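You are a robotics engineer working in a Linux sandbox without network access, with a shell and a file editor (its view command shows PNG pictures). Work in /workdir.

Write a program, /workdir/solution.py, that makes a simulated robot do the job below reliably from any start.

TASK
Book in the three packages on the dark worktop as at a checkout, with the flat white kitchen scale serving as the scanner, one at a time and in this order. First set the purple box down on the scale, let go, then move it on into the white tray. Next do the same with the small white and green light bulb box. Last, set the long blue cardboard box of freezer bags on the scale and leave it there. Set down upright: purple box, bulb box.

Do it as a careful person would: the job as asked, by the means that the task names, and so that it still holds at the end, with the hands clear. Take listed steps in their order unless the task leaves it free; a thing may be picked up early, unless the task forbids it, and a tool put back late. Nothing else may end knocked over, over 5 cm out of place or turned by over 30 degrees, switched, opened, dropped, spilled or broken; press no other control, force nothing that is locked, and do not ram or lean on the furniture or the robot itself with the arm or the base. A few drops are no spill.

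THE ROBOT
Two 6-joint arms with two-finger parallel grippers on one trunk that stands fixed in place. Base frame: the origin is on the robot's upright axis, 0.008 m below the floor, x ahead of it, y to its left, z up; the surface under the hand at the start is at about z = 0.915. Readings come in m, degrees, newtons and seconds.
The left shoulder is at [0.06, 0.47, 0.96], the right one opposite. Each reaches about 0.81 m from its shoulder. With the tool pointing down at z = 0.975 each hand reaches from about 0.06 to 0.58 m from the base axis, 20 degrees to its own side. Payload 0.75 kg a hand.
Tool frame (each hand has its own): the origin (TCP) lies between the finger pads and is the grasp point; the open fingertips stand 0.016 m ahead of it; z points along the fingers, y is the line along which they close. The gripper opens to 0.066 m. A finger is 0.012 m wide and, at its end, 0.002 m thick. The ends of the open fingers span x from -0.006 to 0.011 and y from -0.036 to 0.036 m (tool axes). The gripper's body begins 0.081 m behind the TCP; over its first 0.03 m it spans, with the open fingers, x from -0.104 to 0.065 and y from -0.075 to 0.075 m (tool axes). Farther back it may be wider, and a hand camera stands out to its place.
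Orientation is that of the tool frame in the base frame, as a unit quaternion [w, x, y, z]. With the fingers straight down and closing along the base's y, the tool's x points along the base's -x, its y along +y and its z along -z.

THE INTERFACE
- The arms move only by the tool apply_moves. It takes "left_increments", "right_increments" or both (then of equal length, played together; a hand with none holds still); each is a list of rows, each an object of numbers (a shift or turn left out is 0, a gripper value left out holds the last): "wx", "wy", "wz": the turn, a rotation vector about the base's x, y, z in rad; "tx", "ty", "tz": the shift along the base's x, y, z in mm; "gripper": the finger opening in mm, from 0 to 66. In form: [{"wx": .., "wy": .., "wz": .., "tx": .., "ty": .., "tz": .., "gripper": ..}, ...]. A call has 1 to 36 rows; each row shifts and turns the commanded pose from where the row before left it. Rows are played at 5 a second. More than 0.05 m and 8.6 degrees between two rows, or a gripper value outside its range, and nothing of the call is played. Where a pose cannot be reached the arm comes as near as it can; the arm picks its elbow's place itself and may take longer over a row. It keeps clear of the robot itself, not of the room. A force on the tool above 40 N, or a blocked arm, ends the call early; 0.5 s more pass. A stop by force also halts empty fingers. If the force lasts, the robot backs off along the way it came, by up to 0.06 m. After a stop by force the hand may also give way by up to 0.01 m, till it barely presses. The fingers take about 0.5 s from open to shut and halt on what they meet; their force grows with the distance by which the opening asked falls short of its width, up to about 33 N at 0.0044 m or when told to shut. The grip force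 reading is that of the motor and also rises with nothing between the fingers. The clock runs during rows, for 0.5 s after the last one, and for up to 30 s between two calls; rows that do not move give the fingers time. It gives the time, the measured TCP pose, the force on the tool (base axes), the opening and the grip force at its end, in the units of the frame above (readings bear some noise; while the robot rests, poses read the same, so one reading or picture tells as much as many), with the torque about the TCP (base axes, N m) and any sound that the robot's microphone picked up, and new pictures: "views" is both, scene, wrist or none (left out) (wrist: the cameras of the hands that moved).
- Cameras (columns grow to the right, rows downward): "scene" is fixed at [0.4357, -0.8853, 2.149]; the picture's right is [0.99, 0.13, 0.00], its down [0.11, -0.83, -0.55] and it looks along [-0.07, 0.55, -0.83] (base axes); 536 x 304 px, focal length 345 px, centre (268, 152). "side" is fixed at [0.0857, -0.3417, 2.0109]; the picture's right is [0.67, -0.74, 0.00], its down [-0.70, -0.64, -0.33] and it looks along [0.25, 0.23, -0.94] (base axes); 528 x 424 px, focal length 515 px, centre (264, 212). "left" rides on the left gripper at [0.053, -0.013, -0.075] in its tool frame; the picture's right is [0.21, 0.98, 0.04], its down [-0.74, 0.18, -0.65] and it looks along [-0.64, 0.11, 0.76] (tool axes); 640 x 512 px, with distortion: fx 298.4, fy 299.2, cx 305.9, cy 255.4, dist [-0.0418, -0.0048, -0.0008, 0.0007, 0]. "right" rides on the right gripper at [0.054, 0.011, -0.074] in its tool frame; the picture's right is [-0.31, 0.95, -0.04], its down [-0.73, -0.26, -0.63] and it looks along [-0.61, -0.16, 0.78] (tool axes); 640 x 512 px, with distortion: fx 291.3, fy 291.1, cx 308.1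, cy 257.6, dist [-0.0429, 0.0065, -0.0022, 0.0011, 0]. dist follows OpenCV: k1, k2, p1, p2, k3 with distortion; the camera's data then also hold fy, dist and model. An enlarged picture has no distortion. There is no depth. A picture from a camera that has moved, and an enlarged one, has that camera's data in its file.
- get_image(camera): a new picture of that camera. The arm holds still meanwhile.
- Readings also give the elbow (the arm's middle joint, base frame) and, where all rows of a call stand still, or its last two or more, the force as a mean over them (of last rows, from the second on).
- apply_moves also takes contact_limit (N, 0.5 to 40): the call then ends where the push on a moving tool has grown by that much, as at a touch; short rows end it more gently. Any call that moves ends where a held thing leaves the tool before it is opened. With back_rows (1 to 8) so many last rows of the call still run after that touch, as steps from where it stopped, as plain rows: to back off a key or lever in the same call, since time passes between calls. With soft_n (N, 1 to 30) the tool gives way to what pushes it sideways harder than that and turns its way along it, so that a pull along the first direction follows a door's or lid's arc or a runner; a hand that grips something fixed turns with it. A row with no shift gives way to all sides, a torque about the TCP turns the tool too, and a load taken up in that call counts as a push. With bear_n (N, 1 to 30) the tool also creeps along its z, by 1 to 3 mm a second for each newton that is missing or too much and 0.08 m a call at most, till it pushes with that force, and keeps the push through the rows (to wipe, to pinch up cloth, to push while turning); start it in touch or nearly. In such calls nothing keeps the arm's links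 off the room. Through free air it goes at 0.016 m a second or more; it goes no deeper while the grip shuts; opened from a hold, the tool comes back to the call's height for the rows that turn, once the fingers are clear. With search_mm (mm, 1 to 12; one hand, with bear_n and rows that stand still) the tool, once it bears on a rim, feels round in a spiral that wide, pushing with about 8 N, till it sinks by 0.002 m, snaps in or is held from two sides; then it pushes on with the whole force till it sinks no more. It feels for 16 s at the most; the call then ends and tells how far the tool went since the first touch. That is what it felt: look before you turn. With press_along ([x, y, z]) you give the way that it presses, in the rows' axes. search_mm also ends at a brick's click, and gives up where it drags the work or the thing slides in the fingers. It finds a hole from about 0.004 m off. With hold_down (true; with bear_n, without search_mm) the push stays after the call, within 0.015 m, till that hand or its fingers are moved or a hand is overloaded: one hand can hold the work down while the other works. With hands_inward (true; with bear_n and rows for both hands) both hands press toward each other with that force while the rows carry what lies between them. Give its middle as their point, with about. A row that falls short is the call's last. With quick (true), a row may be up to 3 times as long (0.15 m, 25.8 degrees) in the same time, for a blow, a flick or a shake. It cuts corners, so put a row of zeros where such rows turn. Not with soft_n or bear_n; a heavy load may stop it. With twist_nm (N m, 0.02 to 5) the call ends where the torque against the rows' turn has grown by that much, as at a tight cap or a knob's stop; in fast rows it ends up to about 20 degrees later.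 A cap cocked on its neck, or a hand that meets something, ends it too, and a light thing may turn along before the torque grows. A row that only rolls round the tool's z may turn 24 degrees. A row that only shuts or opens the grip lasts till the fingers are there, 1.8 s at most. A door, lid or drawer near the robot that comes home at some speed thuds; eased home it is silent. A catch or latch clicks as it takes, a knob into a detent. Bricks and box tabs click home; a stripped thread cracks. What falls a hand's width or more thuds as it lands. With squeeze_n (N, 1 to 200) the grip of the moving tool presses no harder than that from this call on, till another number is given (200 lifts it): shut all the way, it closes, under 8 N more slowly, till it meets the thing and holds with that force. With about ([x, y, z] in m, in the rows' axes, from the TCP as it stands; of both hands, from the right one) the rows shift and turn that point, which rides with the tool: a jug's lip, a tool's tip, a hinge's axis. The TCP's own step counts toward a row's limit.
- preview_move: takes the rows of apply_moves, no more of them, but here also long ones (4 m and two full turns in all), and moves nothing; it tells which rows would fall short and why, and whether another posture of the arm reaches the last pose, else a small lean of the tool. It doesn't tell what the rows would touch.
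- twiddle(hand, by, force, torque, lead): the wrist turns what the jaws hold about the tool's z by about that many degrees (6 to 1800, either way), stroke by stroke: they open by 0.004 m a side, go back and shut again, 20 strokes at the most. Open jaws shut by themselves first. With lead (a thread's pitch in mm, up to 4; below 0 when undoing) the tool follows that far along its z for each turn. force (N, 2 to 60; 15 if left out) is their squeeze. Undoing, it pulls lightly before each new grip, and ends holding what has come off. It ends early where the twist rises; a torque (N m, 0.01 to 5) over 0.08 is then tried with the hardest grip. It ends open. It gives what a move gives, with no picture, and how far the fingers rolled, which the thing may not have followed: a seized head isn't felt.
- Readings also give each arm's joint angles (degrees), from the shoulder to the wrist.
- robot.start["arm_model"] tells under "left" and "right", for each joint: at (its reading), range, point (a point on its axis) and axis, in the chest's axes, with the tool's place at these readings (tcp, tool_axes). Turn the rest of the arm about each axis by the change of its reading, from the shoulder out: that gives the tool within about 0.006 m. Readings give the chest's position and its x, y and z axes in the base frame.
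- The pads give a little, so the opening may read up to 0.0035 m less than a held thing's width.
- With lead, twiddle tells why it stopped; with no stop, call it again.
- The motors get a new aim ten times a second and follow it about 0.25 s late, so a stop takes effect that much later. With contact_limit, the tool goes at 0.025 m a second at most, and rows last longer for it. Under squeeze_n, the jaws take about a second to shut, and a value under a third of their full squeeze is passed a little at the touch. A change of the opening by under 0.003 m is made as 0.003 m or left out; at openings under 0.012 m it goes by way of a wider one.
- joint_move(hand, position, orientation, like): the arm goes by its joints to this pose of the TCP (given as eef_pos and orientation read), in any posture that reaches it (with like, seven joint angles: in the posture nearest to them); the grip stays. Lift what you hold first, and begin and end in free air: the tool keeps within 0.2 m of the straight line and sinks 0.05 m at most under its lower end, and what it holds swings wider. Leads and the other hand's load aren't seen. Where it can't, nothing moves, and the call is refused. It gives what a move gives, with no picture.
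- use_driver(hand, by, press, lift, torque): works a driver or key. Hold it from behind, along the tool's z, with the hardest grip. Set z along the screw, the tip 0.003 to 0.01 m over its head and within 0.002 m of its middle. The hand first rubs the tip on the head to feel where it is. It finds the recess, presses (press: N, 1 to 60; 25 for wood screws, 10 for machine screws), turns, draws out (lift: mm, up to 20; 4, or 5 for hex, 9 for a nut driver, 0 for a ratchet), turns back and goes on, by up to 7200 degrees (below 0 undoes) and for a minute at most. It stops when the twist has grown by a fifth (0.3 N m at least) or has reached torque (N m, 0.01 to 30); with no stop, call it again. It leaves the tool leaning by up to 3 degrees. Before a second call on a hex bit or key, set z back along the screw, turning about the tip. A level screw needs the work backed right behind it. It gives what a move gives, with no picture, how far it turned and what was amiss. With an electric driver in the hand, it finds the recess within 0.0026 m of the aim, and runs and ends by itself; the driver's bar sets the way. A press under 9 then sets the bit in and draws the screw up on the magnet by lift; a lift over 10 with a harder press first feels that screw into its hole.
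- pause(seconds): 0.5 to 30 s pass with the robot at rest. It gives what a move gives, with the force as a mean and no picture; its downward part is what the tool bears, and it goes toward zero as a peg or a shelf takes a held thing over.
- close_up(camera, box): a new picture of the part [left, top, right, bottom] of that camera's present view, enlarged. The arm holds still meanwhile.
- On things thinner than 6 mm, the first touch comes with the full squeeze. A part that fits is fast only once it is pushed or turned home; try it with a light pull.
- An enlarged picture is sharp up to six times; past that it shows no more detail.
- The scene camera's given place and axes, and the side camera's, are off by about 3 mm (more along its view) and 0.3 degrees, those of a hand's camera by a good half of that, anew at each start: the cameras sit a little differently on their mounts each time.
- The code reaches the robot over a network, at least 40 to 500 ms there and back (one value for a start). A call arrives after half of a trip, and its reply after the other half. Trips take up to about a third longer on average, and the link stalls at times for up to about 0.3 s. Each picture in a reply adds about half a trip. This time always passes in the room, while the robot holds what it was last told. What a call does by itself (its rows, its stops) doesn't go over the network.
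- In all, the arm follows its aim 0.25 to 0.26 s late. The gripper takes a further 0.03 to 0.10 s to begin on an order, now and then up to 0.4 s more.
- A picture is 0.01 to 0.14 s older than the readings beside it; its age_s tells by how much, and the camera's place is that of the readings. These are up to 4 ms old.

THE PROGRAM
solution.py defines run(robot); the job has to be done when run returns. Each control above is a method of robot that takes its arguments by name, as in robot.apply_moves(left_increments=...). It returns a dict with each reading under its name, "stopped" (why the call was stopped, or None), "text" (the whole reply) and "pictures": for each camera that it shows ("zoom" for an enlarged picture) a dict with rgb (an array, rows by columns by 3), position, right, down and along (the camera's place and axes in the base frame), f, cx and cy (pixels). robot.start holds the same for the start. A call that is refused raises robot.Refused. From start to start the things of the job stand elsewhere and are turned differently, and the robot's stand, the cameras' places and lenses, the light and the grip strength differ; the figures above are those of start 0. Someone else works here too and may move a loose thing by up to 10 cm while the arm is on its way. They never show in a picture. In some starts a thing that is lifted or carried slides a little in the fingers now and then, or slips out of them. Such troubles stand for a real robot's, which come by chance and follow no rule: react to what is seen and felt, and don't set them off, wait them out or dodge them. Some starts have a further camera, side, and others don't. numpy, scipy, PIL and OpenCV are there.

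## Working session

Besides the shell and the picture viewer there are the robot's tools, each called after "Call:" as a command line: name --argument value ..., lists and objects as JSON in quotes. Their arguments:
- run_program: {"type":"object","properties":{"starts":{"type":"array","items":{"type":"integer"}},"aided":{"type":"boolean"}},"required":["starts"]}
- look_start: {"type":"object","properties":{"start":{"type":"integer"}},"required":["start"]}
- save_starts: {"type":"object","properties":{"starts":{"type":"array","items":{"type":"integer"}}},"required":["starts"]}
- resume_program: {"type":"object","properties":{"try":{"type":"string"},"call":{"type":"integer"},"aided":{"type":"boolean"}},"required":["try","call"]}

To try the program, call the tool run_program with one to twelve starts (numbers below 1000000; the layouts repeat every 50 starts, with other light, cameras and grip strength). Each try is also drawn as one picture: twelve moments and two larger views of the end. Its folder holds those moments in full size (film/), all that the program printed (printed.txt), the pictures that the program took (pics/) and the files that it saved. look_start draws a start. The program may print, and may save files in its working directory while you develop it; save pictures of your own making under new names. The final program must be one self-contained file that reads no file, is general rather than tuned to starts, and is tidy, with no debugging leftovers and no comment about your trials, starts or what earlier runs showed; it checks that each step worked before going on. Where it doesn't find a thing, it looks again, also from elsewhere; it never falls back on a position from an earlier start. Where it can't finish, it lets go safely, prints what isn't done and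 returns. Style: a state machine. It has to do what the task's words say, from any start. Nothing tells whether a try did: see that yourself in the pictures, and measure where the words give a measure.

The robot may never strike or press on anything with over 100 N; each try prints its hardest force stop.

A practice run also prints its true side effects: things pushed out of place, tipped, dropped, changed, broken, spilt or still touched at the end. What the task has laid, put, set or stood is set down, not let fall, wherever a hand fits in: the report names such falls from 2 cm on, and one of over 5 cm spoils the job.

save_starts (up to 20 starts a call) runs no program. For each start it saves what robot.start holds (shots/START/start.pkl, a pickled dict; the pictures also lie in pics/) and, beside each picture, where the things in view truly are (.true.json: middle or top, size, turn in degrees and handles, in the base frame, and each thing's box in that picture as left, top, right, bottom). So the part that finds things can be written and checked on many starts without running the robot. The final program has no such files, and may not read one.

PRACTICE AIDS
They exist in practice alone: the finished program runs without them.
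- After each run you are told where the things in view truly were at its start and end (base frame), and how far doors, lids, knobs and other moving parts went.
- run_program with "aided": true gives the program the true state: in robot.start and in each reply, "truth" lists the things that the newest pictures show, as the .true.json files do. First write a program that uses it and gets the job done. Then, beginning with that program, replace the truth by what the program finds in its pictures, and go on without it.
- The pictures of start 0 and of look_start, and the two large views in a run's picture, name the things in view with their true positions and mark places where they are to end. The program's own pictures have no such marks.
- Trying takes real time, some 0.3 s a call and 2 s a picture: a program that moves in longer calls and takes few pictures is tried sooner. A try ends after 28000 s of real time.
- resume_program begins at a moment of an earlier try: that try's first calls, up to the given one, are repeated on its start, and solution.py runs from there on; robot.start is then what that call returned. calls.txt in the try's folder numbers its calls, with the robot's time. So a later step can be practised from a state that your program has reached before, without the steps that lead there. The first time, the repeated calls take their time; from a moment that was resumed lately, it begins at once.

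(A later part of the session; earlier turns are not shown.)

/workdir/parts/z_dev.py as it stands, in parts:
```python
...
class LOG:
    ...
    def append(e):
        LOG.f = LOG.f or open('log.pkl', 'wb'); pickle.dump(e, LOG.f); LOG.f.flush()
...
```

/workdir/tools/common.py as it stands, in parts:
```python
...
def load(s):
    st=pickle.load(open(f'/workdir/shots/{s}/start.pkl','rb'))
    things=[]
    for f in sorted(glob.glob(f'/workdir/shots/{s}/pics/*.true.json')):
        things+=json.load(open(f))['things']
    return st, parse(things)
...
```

Call:
run_program --starts '[45,46,47,48,49]'

```text
start 45: the program ran to its end; ended at 375 s after 234 calls; force stops 0; side effects: none; picture: runs/025_start45/film.png
truly, at the start (base frame, m): household box middle [0.387, -0.191, 0.96], turned -12.0 degrees; kitchen scale pan top [0.44, -0.018, 0.928], turned -94.0 degrees; fruit tray top [0.399, 0.218, 0.916], turned -91.0 degrees; bulb box middle [0.35, -0.312, 0.965], turned -54.0 degrees; household box middle [0.425, -0.466, 0.935], turned 19.0 degrees; kitchen scale tare button middle [0.332, -0.065, 0.929], slid to -0.0 (shut 0.0, open 0.002); kitchen scale middle [0.422, -0.017, 0.919], turned -94.0 degrees; fruit tray middle [0.399, 0.218, 0.917], turned -91.0 degrees; mini oven function dial middle [0.564, -0.065, 1.127], turned to 0.0 degrees (shut 0.0, open 140.0); mini oven timer dial middle [0.564, -0.065, 1.031], turned to 0.0 degrees (shut 0.0, open 240.0); mini oven temperature dial middle [0.564, -0.065, 1.222], turned to 0.0 degrees (shut 0.0, open 240.0); mini oven door middle [0.569, 0.214, 1.122], turned to 0.0 degrees (shut 0.0, open 86.0); blender plug middle [0.589, -0.263, 0.934], turned 14.0 degrees; drill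 bit case middle [0.672, -0.143, 1.041], turned -93.0 degrees; drill bit case lid middle [0.672, -0.121, 1.041], turned to 0.0 degrees (shut 0.0, open 100.0); blender speed dial middle [0.693, -0.271, 1.01], turned to 0.0 degrees (shut 0.0, open 120.0)
truly, at the end (base frame, m): household box middle [0.398, 0.266, 0.966], turned 178.0 degrees; kitchen scale pan top [0.44, -0.018, 0.928], turned -94.0 degrees; fruit tray top [0.401, 0.218, 0.916], turned -91.0 degrees; bulb box middle [0.399, 0.169, 0.971], turned 108.0 degrees; household box middle [0.441, -0.018, 0.953], turned 66.0 degrees; kitchen scale tare button middle [0.332, -0.065, 0.929], slid to -0.0 (shut 0.0, open 0.002); fruit tray middle [0.401, 0.218, 0.917], turned -91.0 degrees; washing machine power button middle [0.271, 0.557, 0.842], slid to -0.0 (shut 0.0, open 0.003)
truly, parts that move: kitchen scale tare button slides from 0 (shut) to 2 (open) mm: -0 at the start, -0 to -0 on the way, -0 at the end; mini oven function dial turns from 0 (shut) to 140 (open) degrees: 0 at the start, 0 to 0 on the way, 0 at the end; mini oven timer dial turns from 0 (shut) to 240 (open) degrees: 0 at the start, 0 to 0 on the way, 0 at the end; mini oven temperature dial turns from 0 (shut) to 240 (open) degrees: 0 at the start, 0 to 0 on the way, 0 at the end; mini oven door turns from 0 (shut) to 86 (open) degrees: 0 at the start, 0 to 0 on the way, 0 at the end; drill bit case lid turns from 0 (shut) to 100 (open) degrees: 0 at the start, 0 to 0 on the way, 0 at the end; blender speed dial turns from 0 (shut) to 120 (open) degrees: 0 at the start, 0 to 0 on the way, 0 at the end; worktop drawer slides from 0 (shut) to 400 (open) mm: 0 at the start, 0 to 0 on the way, 0 at the end
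done: purple box, scale
done: purple box, tray
done: bulb box, scale
done: bulb box, tray
done: blue box, scale

start 46: the program ran to its end; ended at 291 s after 228 calls; force stops 0; side effects: none; picture: runs/025_start46/film.png
truly, at the start (base frame, m): household box middle [0.534, -0.126, 0.967], turned 2.0 degrees; kitchen scale pan top [0.496, 0.042, 0.935], turned -93.0 degrees; fruit tray top [0.443, 0.293, 0.923], turned -91.0 degrees; bulb box middle [0.551, -0.233, 0.972], turned 5.0 degrees; household box middle [0.518, -0.375, 0.942], turned 40.0 degrees; fruit tray middle [0.443, 0.293, 0.924], turned -91.0 degrees; kitchen scale tare button middle [0.389, -0.007, 0.936], slid to -0.0 (shut 0.0, open 0.002); kitchen scale middle [0.478, 0.043, 0.926], turned -93.0 degrees; mini oven door middle [0.611, 0.287, 1.129], turned to 0.0 degrees (shut 0.0, open 86.0); mini oven function dial middle [0.626, 0.008, 1.134], turned to 0.0 degrees (shut 0.0, open 140.0); mini oven timer dial middle [0.626, 0.008, 1.038], turned to 0.0 degrees (shut 0.0, open 240.0); mini oven temperature dial middle [0.626, 0.008, 1.229], turned to 0.0 degrees (shut 0.0, open 240.0); worktop drawer middle [0.57, 0.155, 0.771], slid to 0.0 (shut 0.0, open 0.4)
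truly, at the end (base frame, m): household box middle [0.445, 0.351, 0.973], turned 179.0 degrees; kitchen scale pan top [0.496, 0.042, 0.935], turned -93.0 degrees; fruit tray top [0.445, 0.293, 0.923], turned -91.0 degrees; bulb box middle [0.444, 0.242, 0.978], turned 99.0 degrees; household box middle [0.481, 0.035, 0.96], turned 58.0 degrees; fruit tray middle [0.445, 0.293, 0.924], turned -91.0 degrees; kitchen scale tare button middle [0.389, -0.007, 0.936], slid to -0.0 (shut 0.0, open 0.002)
truly, parts that move: kitchen scale tare button slides from 0 (shut) to 2 (open) mm: -0 at the start, -0 to -0 on the way, -0 at the end; mini oven door turns from 0 (shut) to 86 (open) degrees: 0 at the start, 0 to 0 on the way, 0 at the end; mini oven function dial turns from 0 (shut) to 140 (open) degrees: 0 at the start, 0 to 0 on the way, 0 at the end; mini oven timer dial turns from 0 (shut) to 240 (open) degrees: 0 at the start, 0 to 0 on the way, 0 at the end; mini oven temperature dial turns from 0 (shut) to 240 (open) degrees: 0 at the start, 0 to 0 on the way, 0 at the end; worktop drawer slides from 0 (shut) to 400 (open) mm: 0 at the start, 0 to 0 on the way, 0 at the end; blender speed dial turns from 0 (shut) to 120 (open) degrees: 0 at the start, 0 to 0 on the way, 0 at the end; drill bit case lid turns from 0 (shut) to 100 (open) degrees: 0 at the start, 0 to 0 on the way, 0 at the end
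done: purple box, scale
done: purple box, tray
done: bulb box, scale
done: bulb box, tray
done: blue box, scale

start 47: the program ran to its end; ended at 372 s after 234 calls; force stops 0; side effects: none; picture: runs/025_start47/film.png
truly, at the start (base frame, m): household box middle [0.509, -0.163, 0.952], turned 16.0 degrees; kitchen scale pan top [0.472, 0.017, 0.92], turned -87.0 degrees; fruit tray top [0.419, 0.255, 0.908], turned -81.0 degrees; bulb box middle [0.364, -0.304, 0.957], turned 125.0 degrees; household box middle [0.493, -0.361, 0.927], turned 110.0 degrees; kitchen scale tare button middle [0.371, -0.043, 0.921], slid to -0.0 (shut 0.0, open 0.002); kitchen scale middle [0.454, 0.016, 0.911], turned -87.0 degrees; fruit tray middle [0.419, 0.255, 0.909], turned -81.0 degrees; mini oven function dial middle [0.581, -0.025, 1.119], turned to 0.0 degrees (shut 0.0, open 140.0); mini oven timer dial middle [0.581, -0.025, 1.023], turned to 0.0 degrees (shut 0.0, open 240.0); mini oven door middle [0.588, 0.254, 1.114], turned to 0.0 degrees (shut 0.0, open 86.0); mini oven temperature dial middle [0.581, -0.025, 1.214], turned to 0.0 degrees (shut 0.0, open 240.0); worktop drawer middle [0.538, 0.126, 0.756], slid to 0.0 (shut 0.0, open 0.4)
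truly, at the end (base frame, m): household box middle [0.409, 0.301, 0.958], turned -172.0 degrees; kitchen scale pan top [0.472, 0.017, 0.92], turned -87.0 degrees; fruit tray top [0.422, 0.254, 0.908], turned -81.0 degrees; bulb box middle [0.427, 0.203, 0.963], turned -163.0 degrees; household box middle [0.458, -0.006, 0.945], turned -117.0 degrees; fruit tray middle [0.422, 0.254, 0.909], turned -81.0 degrees; kitchen scale tare button middle [0.371, -0.043, 0.921], slid to -0.0 (shut 0.0, open 0.002)
truly, parts that move: kitchen scale tare button slides from 0 (shut) to 2 (open) mm: -0 at the start, -0 to -0 on the way, -0 at the end; mini oven function dial turns from 0 (shut) to 140 (open) degrees: 0 at the start, 0 to 0 on the way, 0 at the end; mini oven timer dial turns from 0 (shut) to 240 (open) degrees: 0 at the start, 0 to 0 on the way, 0 at the end; mini oven door turns from 0 (shut) to 86 (open) degrees: 0 at the start, 0 to 0 on the way, 0 at the end; mini oven temperature dial turns from 0 (shut) to 240 (open) degrees: 0 at the start, 0 to 0 on the way, 0 at the end; worktop drawer slides from 0 (shut) to 400 (open) mm: 0 at the start, 0 to 0 on the way, 0 at the end; drill bit case lid turns from 0 (shut) to 100 (open) degrees: 0 at the start, 0 to 0 on the way, 0 at the end; blender speed dial turns from 0 (shut) to 120 (open) degrees: 0 at the start, 0 to 0 on the way, 0 at the end
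done: purple box, scale
done: purple box, tray
done: bulb box, scale
done: bulb box, tray
done: blue box, scale

start 48: the program ran to its end; ended at 404 s after 278 calls; force stops 0; side effects: none; picture: runs/025_start48/film.png
truly, at the start (base frame, m): household box middle [0.448, -0.199, 0.959], turned -137.0 degrees; kitchen scale pan top [0.497, -0.017, 0.927], turned -87.0 degrees; fruit tray top [0.489, 0.219, 0.915], turned -98.0 degrees; bulb box middle [0.386, -0.311, 0.964], turned -50.0 degrees; household box middle [0.458, -0.439, 0.934], turned -17.0 degrees; kitchen scale tare button middle [0.396, -0.077, 0.928], slid to -0.0 (shut 0.0, open 0.002); kitchen scale middle [0.479, -0.018, 0.918], turned -87.0 degrees; fruit tray middle [0.489, 0.219, 0.916], turned -98.0 degrees; mini oven function dial middle [0.598, -0.085, 1.126], turned to 0.0 degrees (shut 0.0, open 140.0); mini oven timer dial middle [0.598, -0.085, 1.03], turned to 0.0 degrees (shut 0.0, open 240.0); mini oven temperature dial middle [0.598, -0.085, 1.221], turned to 0.0 degrees (shut 0.0, open 240.0); blender plug middle [0.611, -0.294, 0.933], turned -10.0 degrees; mini oven door middle [0.646, 0.189, 1.121], turned to 0.0 degrees (shut 0.0, open 86.0); blender speed dial middle [0.694, -0.309, 1.009], turned to 0.0 degrees (shut 0.0, open 120.0); drill bit case middle [0.721, -0.185, 1.04], turned -96.0 degrees; drill bit case lid middle [0.722, -0.162, 1.04], turned to 0.0 degrees (shut 0.0, open 100.0)
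truly, at the end (base frame, m): household box middle [0.498, 0.268, 0.965], turned -8.0 degrees; kitchen scale pan top [0.497, -0.017, 0.927], turned -87.0 degrees; fruit tray top [0.49, 0.219, 0.915], turned -98.0 degrees; bulb box middle [0.483, 0.168, 0.97], turned 11.0 degrees; household box middle [0.497, -0.03, 0.952], turned 64.0 degrees; kitchen scale tare button middle [0.396, -0.077, 0.928], slid to -0.0 (shut 0.0, open 0.002); fruit tray middle [0.49, 0.219, 0.916], turned -98.0 degrees
truly, parts that move: kitchen scale tare button slides from 0 (shut) to 2 (open) mm: -0 at the start, -0 to -0 on the way, -0 at the end; mini oven function dial turns from 0 (shut) to 140 (open) degrees: 0 at the start, 0 to 0 on the way, 0 at the end; mini oven timer dial turns from 0 (shut) to 240 (open) degrees: 0 at the start, 0 to 0 on the way, 0 at the end; mini oven temperature dial turns from 0 (shut) to 240 (open) degrees: 0 at the start, 0 to 0 on the way, 0 at the end; mini oven door turns from 0 (shut) to 86 (open) degrees: 0 at the start, 0 to 0 on the way, 0 at the end; blender speed dial turns from 0 (shut) to 120 (open) degrees: 0 at the start, 0 to 0 on the way, 0 at the end; drill bit case lid turns from 0 (shut) to 100 (open) degrees: 0 at the start, 0 to 0 on the way, 0 at the end; blender jug rotor turns from 0 (shut) to 360 (open) degrees: 0 at the start, 0 to 0 on the way, 0 at the end
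done: purple box, scale
done: purple box, tray
done: bulb box, scale
done: bulb box, tray
done: blue box, scale

start 49: the program ran to its end; ended at 345 s after 237 calls; force stops 0; side effects: none; picture: runs/025_start49/film.png
truly, at the start (base frame, m): household box middle [0.424, -0.201, 0.948], turned 162.0 degrees; kitchen scale pan top [0.417, -0.007, 0.916], turned -85.0 degrees; fruit tray top [0.369, 0.228, 0.904], turned -87.0 degrees; bulb box middle [0.479, -0.367, 0.953], turned -129.0 degrees; household box middle [0.392, -0.472, 0.923], turned -166.0 degrees; kitchen scale tare button middle [0.318, -0.071, 0.917], slid to -0.0 (shut 0.0, open 0.002); mini oven function dial middle [0.522, -0.058, 1.115], turned to 0.0 degrees (shut 0.0, open 140.0); kitchen scale middle [0.399, -0.009, 0.907], turned -85.0 degrees; mini oven temperature dial middle [0.522, -0.058, 1.21], turned to 0.0 degrees (shut 0.0, open 240.0); mini oven timer dial middle [0.522, -0.058, 1.019], turned to 0.0 degrees (shut 0.0, open 240.0); fruit tray middle [0.369, 0.228, 0.905], turned -87.0 degrees; mini oven door middle [0.531, 0.221, 1.11], turned to 0.0 degrees (shut 0.0, open 86.0); blender plug middle [0.582, -0.286, 0.923], turned -9.0 degrees; blender speed dial middle [0.65, -0.265, 0.998], turned to 0.0 degrees (shut 0.0, open 120.0); drill bit case middle [0.69, -0.133, 1.029], turned -88.0 degrees; drill bit case lid middle [0.689, -0.111, 1.029], turned to 0.0 degrees (shut 0.0, open 100.0)
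truly, at the end (base frame, m): household box middle [0.361, 0.289, 0.954], turned 3.0 degrees; kitchen scale pan top [0.417, -0.007, 0.916], turned -85.0 degrees; fruit tray top [0.37, 0.228, 0.904], turned -87.0 degrees; bulb box middle [0.37, 0.178, 0.959], turned -78.0 degrees; household box middle [0.416, -0.008, 0.941], turned -114.0 degrees; fruit tray middle [0.37, 0.228, 0.905], turned -87.0 degrees; kitchen scale tare button middle [0.318, -0.071, 0.917], slid to -0.0 (shut 0.0, open 0.002); mini oven door middle [0.531, 0.221, 1.11], turned to 0.0 degrees (shut 0.0, open 86.0); washing machine power button middle [0.235, 0.566, 0.83], slid to -0.0 (shut 0.0, open 0.003); kitchen scale middle [0.399, -0.009, 0.907], turned -85.0 degrees
truly, parts that move: kitchen scale tare button slides from 0 (shut) to 2 (open) mm: -0 at the start, -0 to -0 on the way, -0 at the end; mini oven function dial turns from 0 (shut) to 140 (open) degrees: 0 at the start, 0 to 0 on the way, 0 at the end; mini oven temperature dial turns from 0 (shut) to 240 (open) degrees: 0 at the start, 0 to 0 on the way, 0 at the end; mini oven timer dial turns from 0 (shut) to 240 (open) degrees: 0 at the start, 0 to 0 on the way, 0 at the end; mini oven door turns from 0 (shut) to 86 (open) degrees: 0 at the start, 0 to 0 on the way, 0 at the end; blender speed dial turns from 0 (shut) to 120 (open) degrees: 0 at the start, 0 to 0 on the way, 0 at the end; drill bit case lid turns from 0 (shut) to 100 (open) degrees: 0 at the start, 0 to 0 on the way, 0 at the end; worktop drawer slides from 0 (shut) to 400 (open) mm: 0 at the start, 0 to 0 on the way, 0 at the end
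done: purple box, scale
done: purple box, tray
done: bulb box, scale
done: bulb box, tray
approach: the blue box is not where it was
done: blue box, scale
```

```bash
cd /workdir && python - <<'E'
import glob,json,cv2,numpy as np,re,os
for batch in ('024','025'):
    rows=[]
    for run in sorted(glob.glob(f'runs/{batch}_*')):
        calls=[l.split()[-1] for l in open(run+'/calls.txt') if l.strip()]
        pics=[p for p in sorted(glob.glob(run+'/pics/*.png')) if not os.path.basename(p).startswith('000')]
        idx=[i for i,c in enumerate(calls) if c in('get_image','close_up')]
        assert len(idx)==len(pics),(len(idx),len(pics))
        sel=[p for i,p in zip(idx,pics) if calls[i]=='close_up' and calls[i-1]=='apply_moves']
        tiles=[]
        for p in sel:
            c=json.load(open(p[:-3]+'json')); c=c.get('camera',c) if isinstance(c.get('camera'),dict) else c
            R=np.array([c['right'],c['down'],c['along']]); K=np.array([[c['f'],0,c['cx']],[0,c['f'],c['cy']],[0,0,1]])
            W,H=250,125
            P=np.array([[.68,.45,.92],[.68,-.62,.92],[.2,-.62,.92],[.2,.45,.92]]); q=(P-c['position'])@R.T@K.T; q=q[:,:2]/q[:,2:]
            M=cv2.getPerspectiveTransform(q.astype('f4'),np.float32([[0,0],[2*W,0],[2*W,2*H],[0,2*H]]))
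            t=cv2.resize(cv2.warpPerspective(cv2.imread(p),M,(2*W,2*H)),(W,H),interpolation=cv2.INTER_AREA); t[:,-2:]=255; t[-2:]=255
            tiles.append(t)
        cv2.putText(tiles[0],run[-2:],(3,16),0,.6,(0,255,255),2); print(run,len(tiles))
        rows.append(np.hstack(tiles+[tiles[0]*0]*(7-len(tiles))))
    cv2.imwrite(f'v/check{batch}.png',np.vstack(rows))
E
```

```text
runs/024_start40 6
runs/024_start41 7
runs/024_start42 8
runs/024_start43 6
runs/024_start44 7Traceback (most recent call last):
  File "<stdin>", line 21, in <module>
    return _nx.concatenate(arrs, 0, dtype=dtype, casting=casting)
           ~~~~~~~~~~~~~~~^^^^^^^^^^^^^^^^^^^^^^^^^^^^^^^^^^^^^^^
ValueError: all the input array dimensions except for the concatenation axis must match exactly, but along dimension 1, the array at index 0 has size 1750 and the array at index 2 has size 2000
```

View /workdir/v/check024.png

```text
The path /workdir/v/check024.png does not exist. Please provide a valid path.
```

View /workdir/v/check025.png

```text
The path /workdir/v/check025.png does not exist. Please provide a valid path.
```

```bash
cd /workdir && cat > tools/steps.py <<'E'
import glob,json,cv2,numpy as np,re,os,sys
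for batch in sys.argv[1:]:
    cols=[]
    for run in sorted(glob.glob(f'runs/{batch}_*')):
        calls=[l.split()[-1] for l in open(run+'/calls.txt') if l.strip()]
        pics=[p for p in sorted(glob.glob(run+'/pics/*.png')) if not os.path.basename(p).startswith('000')]
        idx=[i for i,c in enumerate(calls) if c in('get_image','close_up')]
        sel=[p for i,p in zip(idx,pics) if calls[i]=='close_up' and calls[i-1]=='apply_moves']
        tiles=[]
        for p in sel:
            c=json.load(open(p[:-3]+'json')); c=c.get('camera',c) if isinstance(c.get('camera'),dict) else c
            R=np.array([c['right'],c['down'],c['along']]); K=np.array([[c['f'],0,c['cx']],[0,c['f'],c['cy']],[0,0,1]])
            W,H=310,135
            P=np.array([[.70,.48,.92],[.70,-.62,.92],[.22,-.62,.92],[.22,.48,.92]]); q=(P-c['position'])@R.T@K.T; q=q[:,:2]/q[:,2:]
            M=cv2.getPerspectiveTransform(q.astype('f4'),np.float32([[0,0],[2*W,0],[2*W,2*H],[0,2*H]]))
            t=cv2.resize(cv2.warpPerspective(cv2.imread(p),M,(2*W,2*H)),(W,H),interpolation=cv2.INTER_AREA); t[:,-2:]=255; t[-2:]=255
            tiles.append(t)
        cv2.putText(tiles[0],run.split('start')[1],(3,16),0,.6,(0,255,255),2); print(run,len(tiles)); cols.append(tiles)
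    n=max(map(len,cols))
    cv2.imwrite(f'v/check{batch}.png',np.hstack([np.vstack(t+[t[0]*0]*(n-len(t))) for t in cols]))
E
python tools/steps.py 024 025
```

```text
runs/024_start40 6
runs/024_start41 7
runs/024_start42 8
runs/024_start43 6
runs/024_start44 7
runs/025_start45 6
runs/025_start46 6
runs/025_start47 6
runs/025_start48 7
runs/025_start49 7
```

View /workdir/v/check024.png

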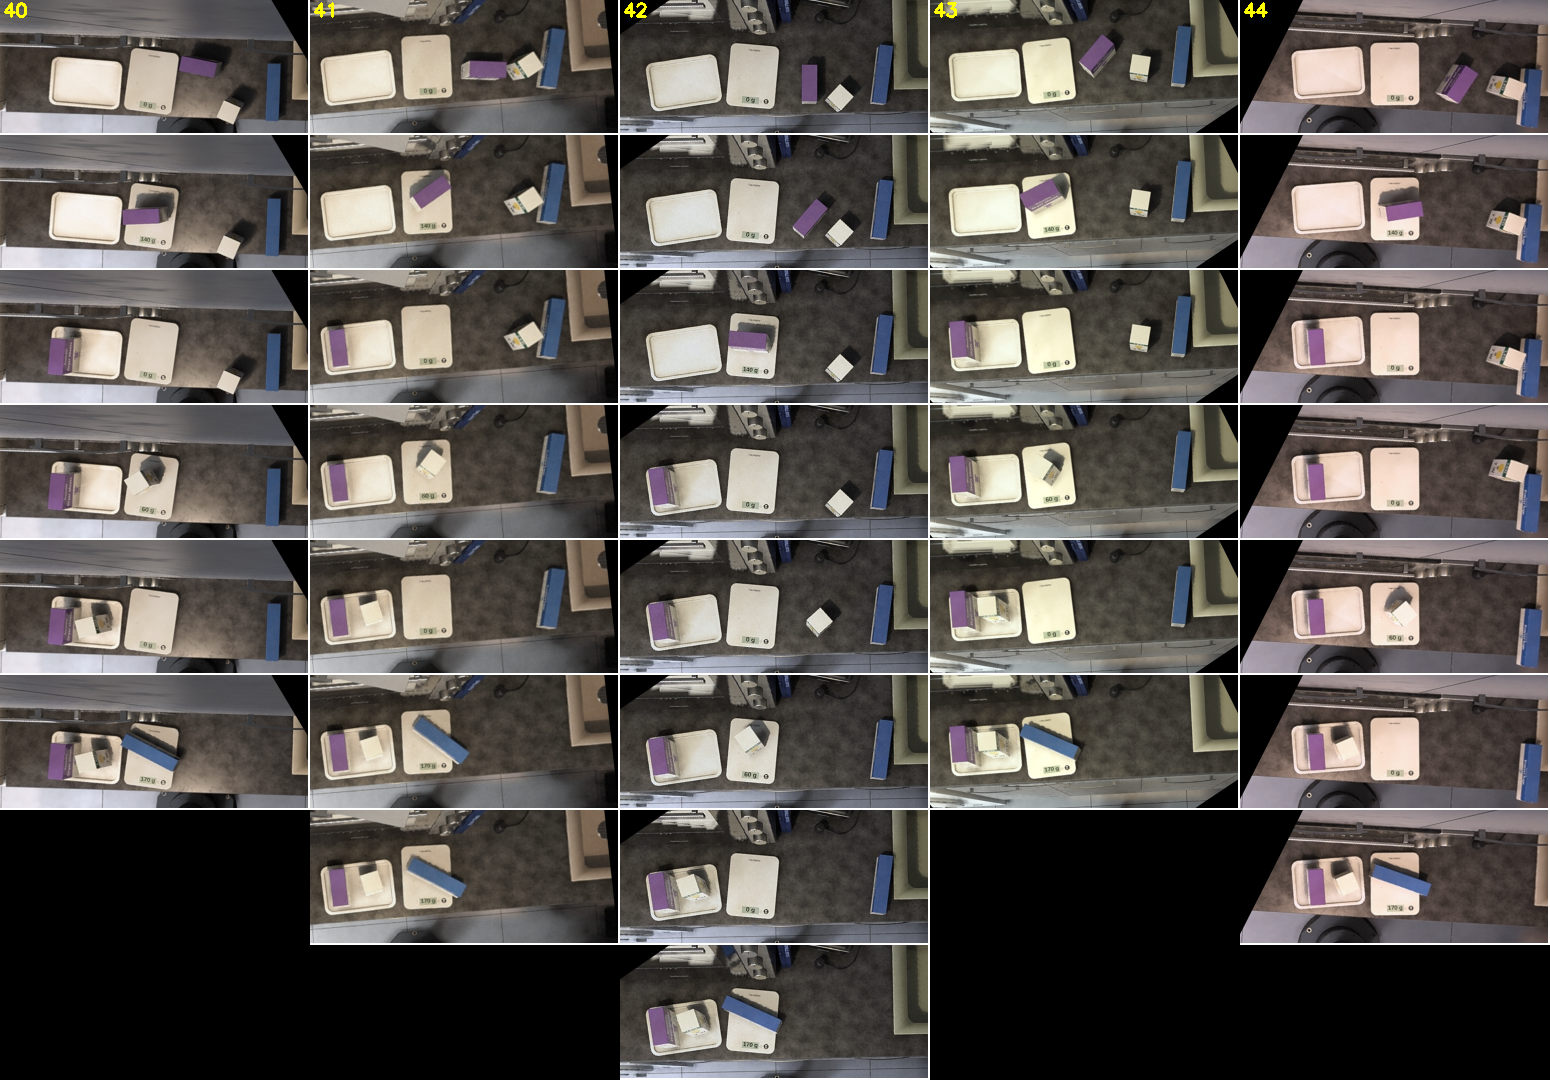

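View /workdir/v/check025.png

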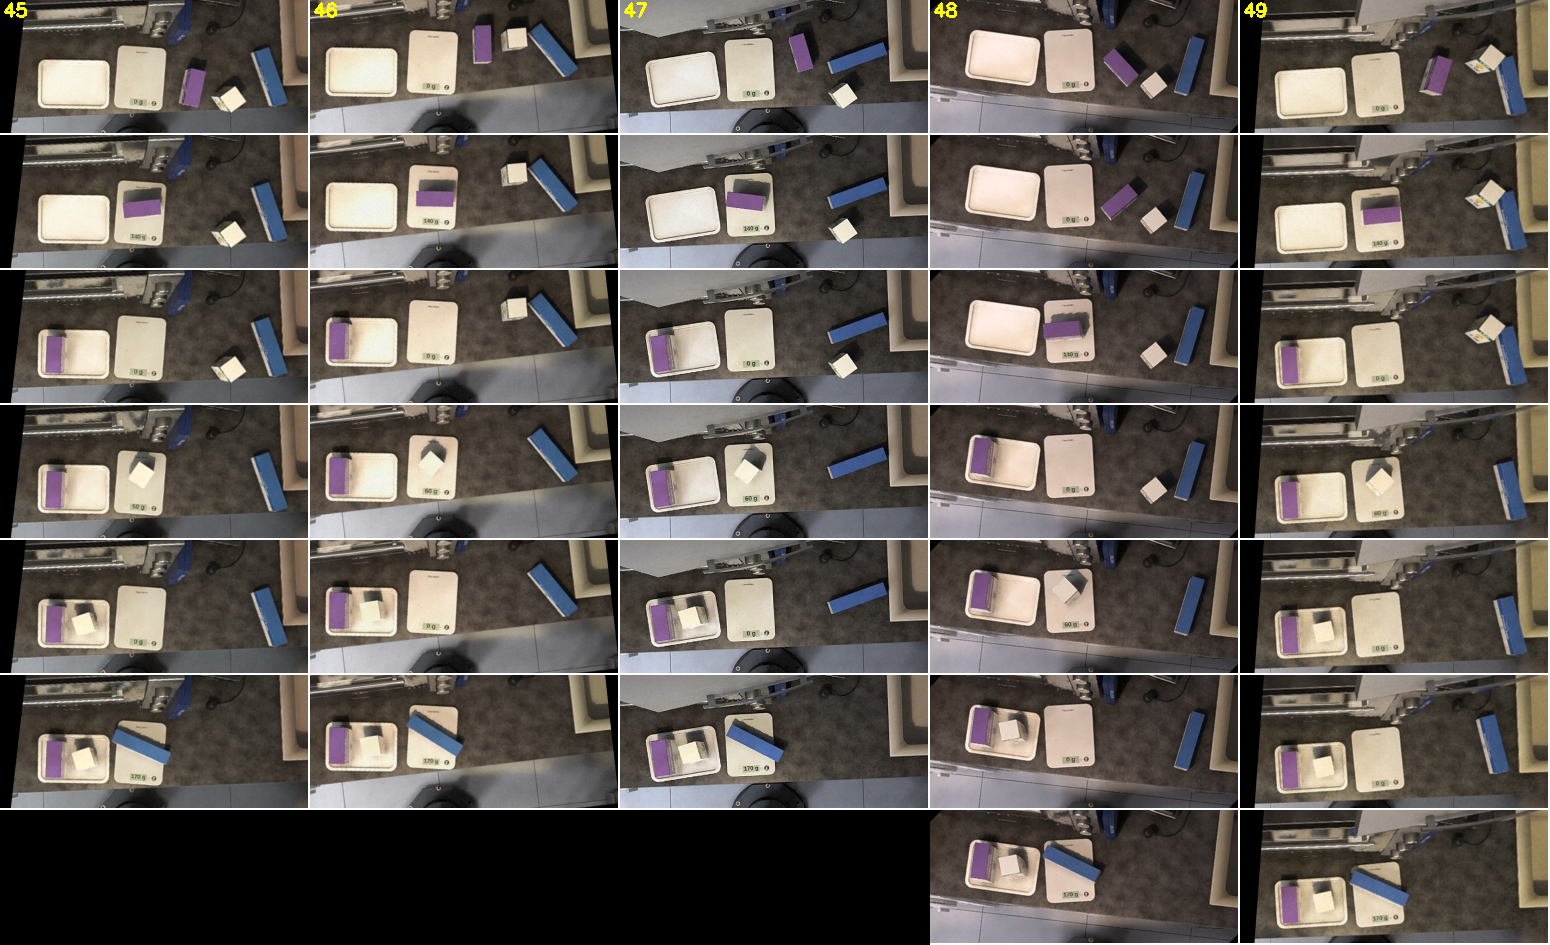

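```bash
cd /workdir && python tools/steps.py 022 023 >/dev/null; cat parts/[a-y]_*.py | cmp - solution.py && echo same; grep -n -i -E 'truth|pickle|open\(|DEV|debug|TODO|trial|\.json|start [0-9]|earlier' solution.py; grep -n 'print(' solution.py; awk 'length>100' solution.py | wc -l; grep -n '^import\|^from' solution.py; sed -n 1,12p solution.py
```

```text
same
1001:                print(self.complaint)
1184:            print(self.complaint)
1195:            print("done: {} box, {}".format(*self.steps.pop(0)))
1289:        print(f"the {self.box} box slid in the fingers")
1300:        print(f"the {self.support} has been moved")
1340:                print(trouble)
1342:        print(f"Not done: {left} ({self.complaint})")
0
12:import copy
13:import itertools
14:from collections import Counter, namedtuple
15:from functools import partial
17:import cv2
18:import numpy as np
19:from numpy.linalg import inv, norm
20:from scipy.spatial.transform import Rotation
"""Book in three packages on a kitchen scale, as at a checkout.

Each box is set down on the scale, let go of, and then gripped anew for the move into the
tray, by whichever arm suits that move. Things are found by fitting their outlines to
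pictures: the fixed cameras give the layout and confirm each step, and a hand's own camera
guides it onto a box and watches the box in its fingers. Boxes are set down by touch.
`Checkout`, at the end of the file, is the state machine that runs the job.

Poses are 4 x 4 matrices in the base frame, and most functions take stacks of them.
Lengths are in m and angles in rad.
"""
import copy
```

View /workdir/v/check022.png

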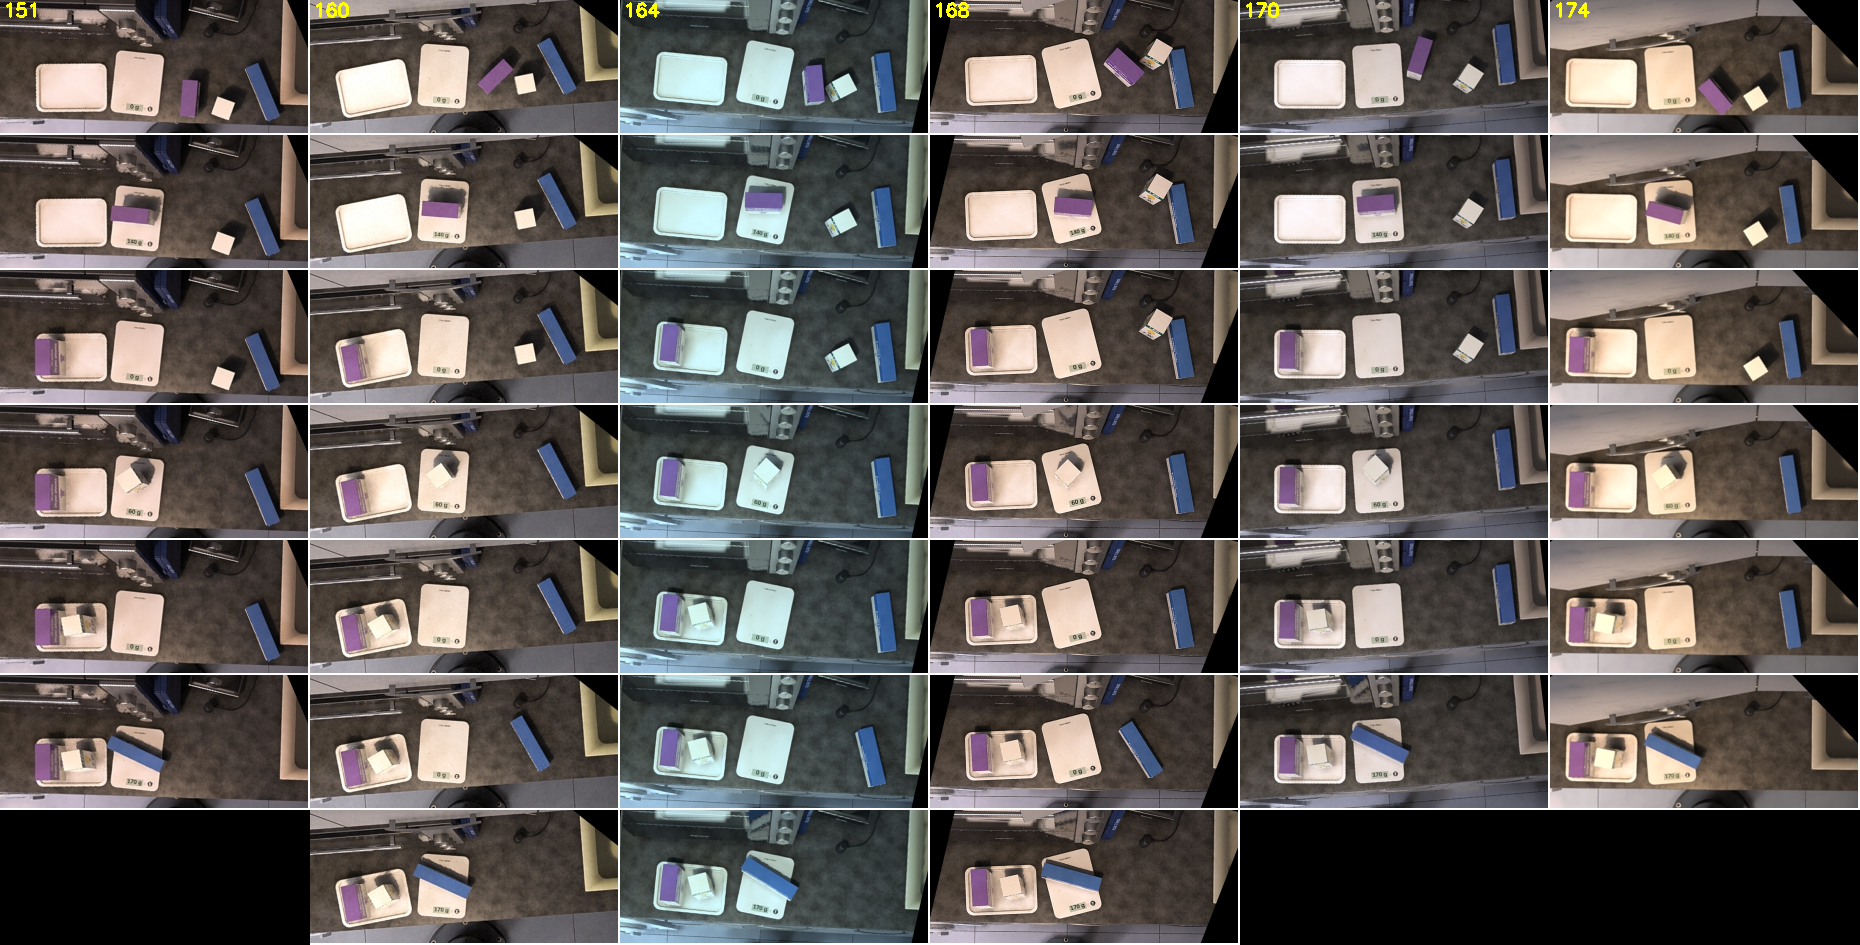

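View /workdir/v/check023.png

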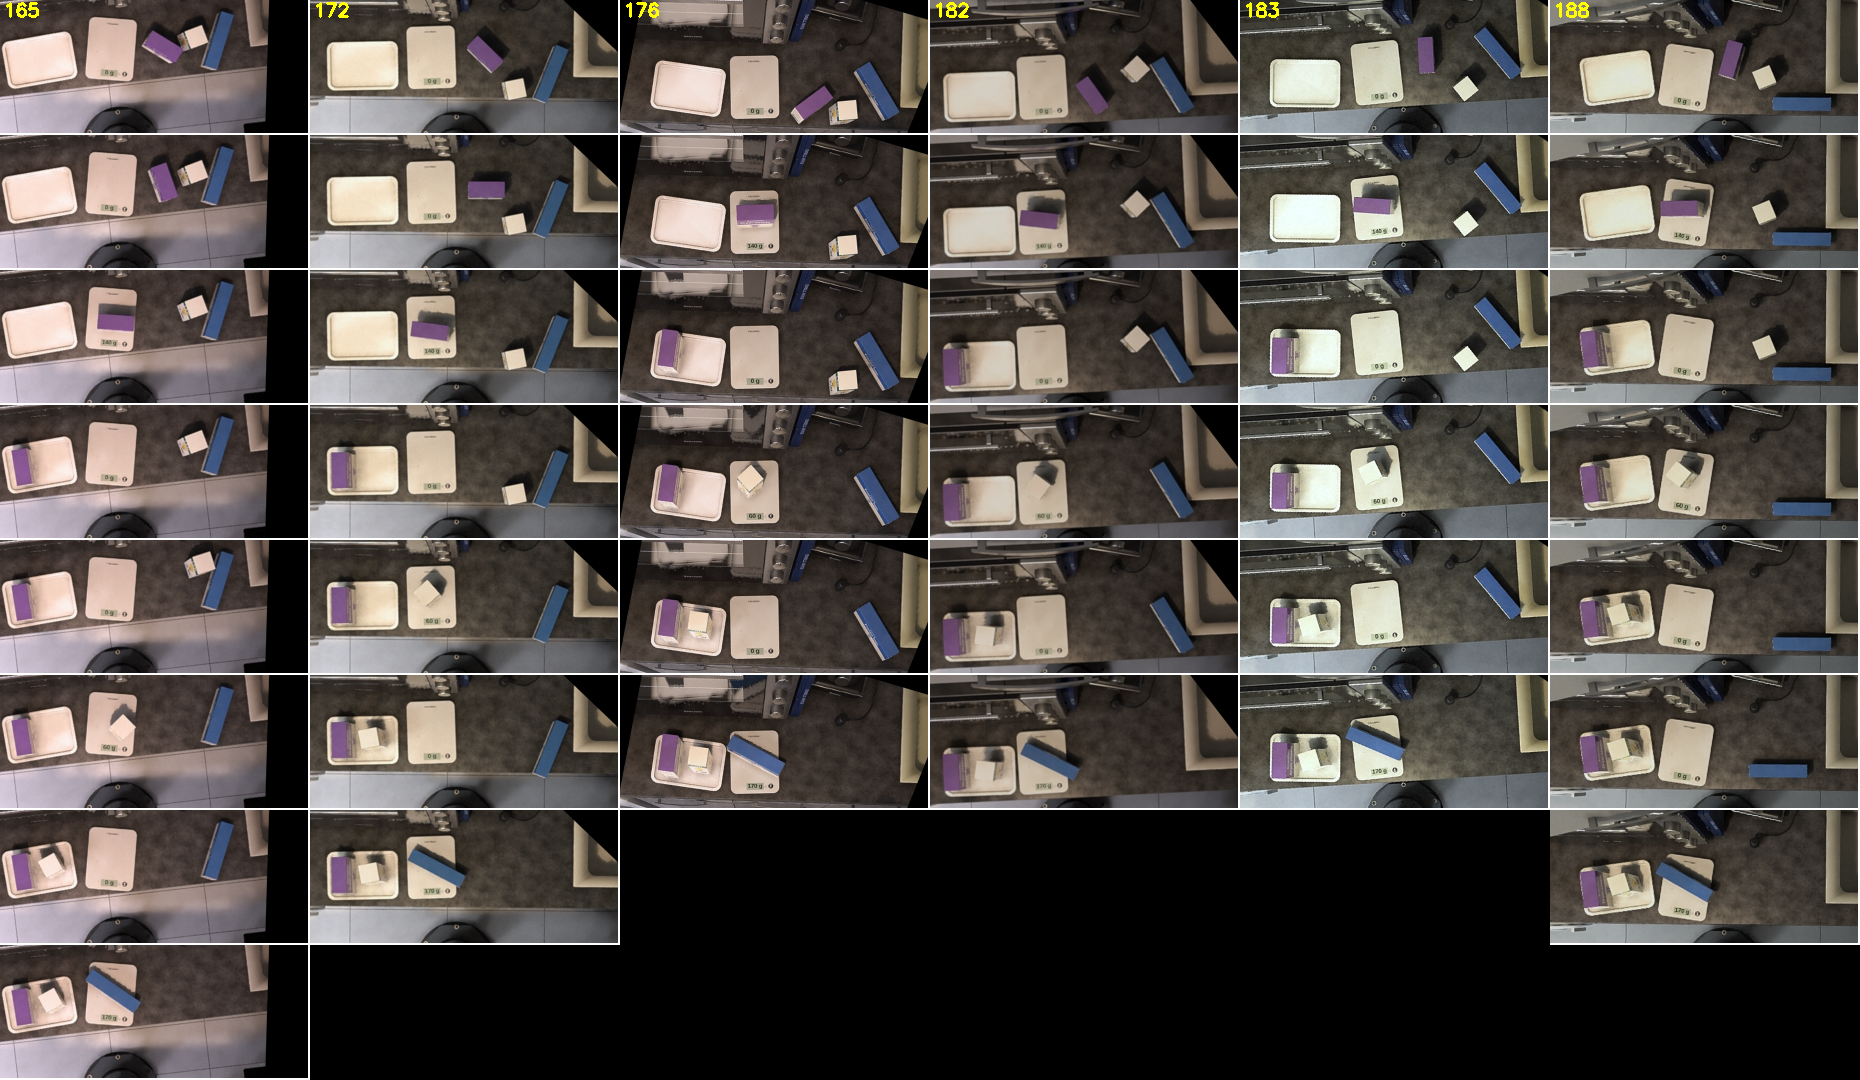

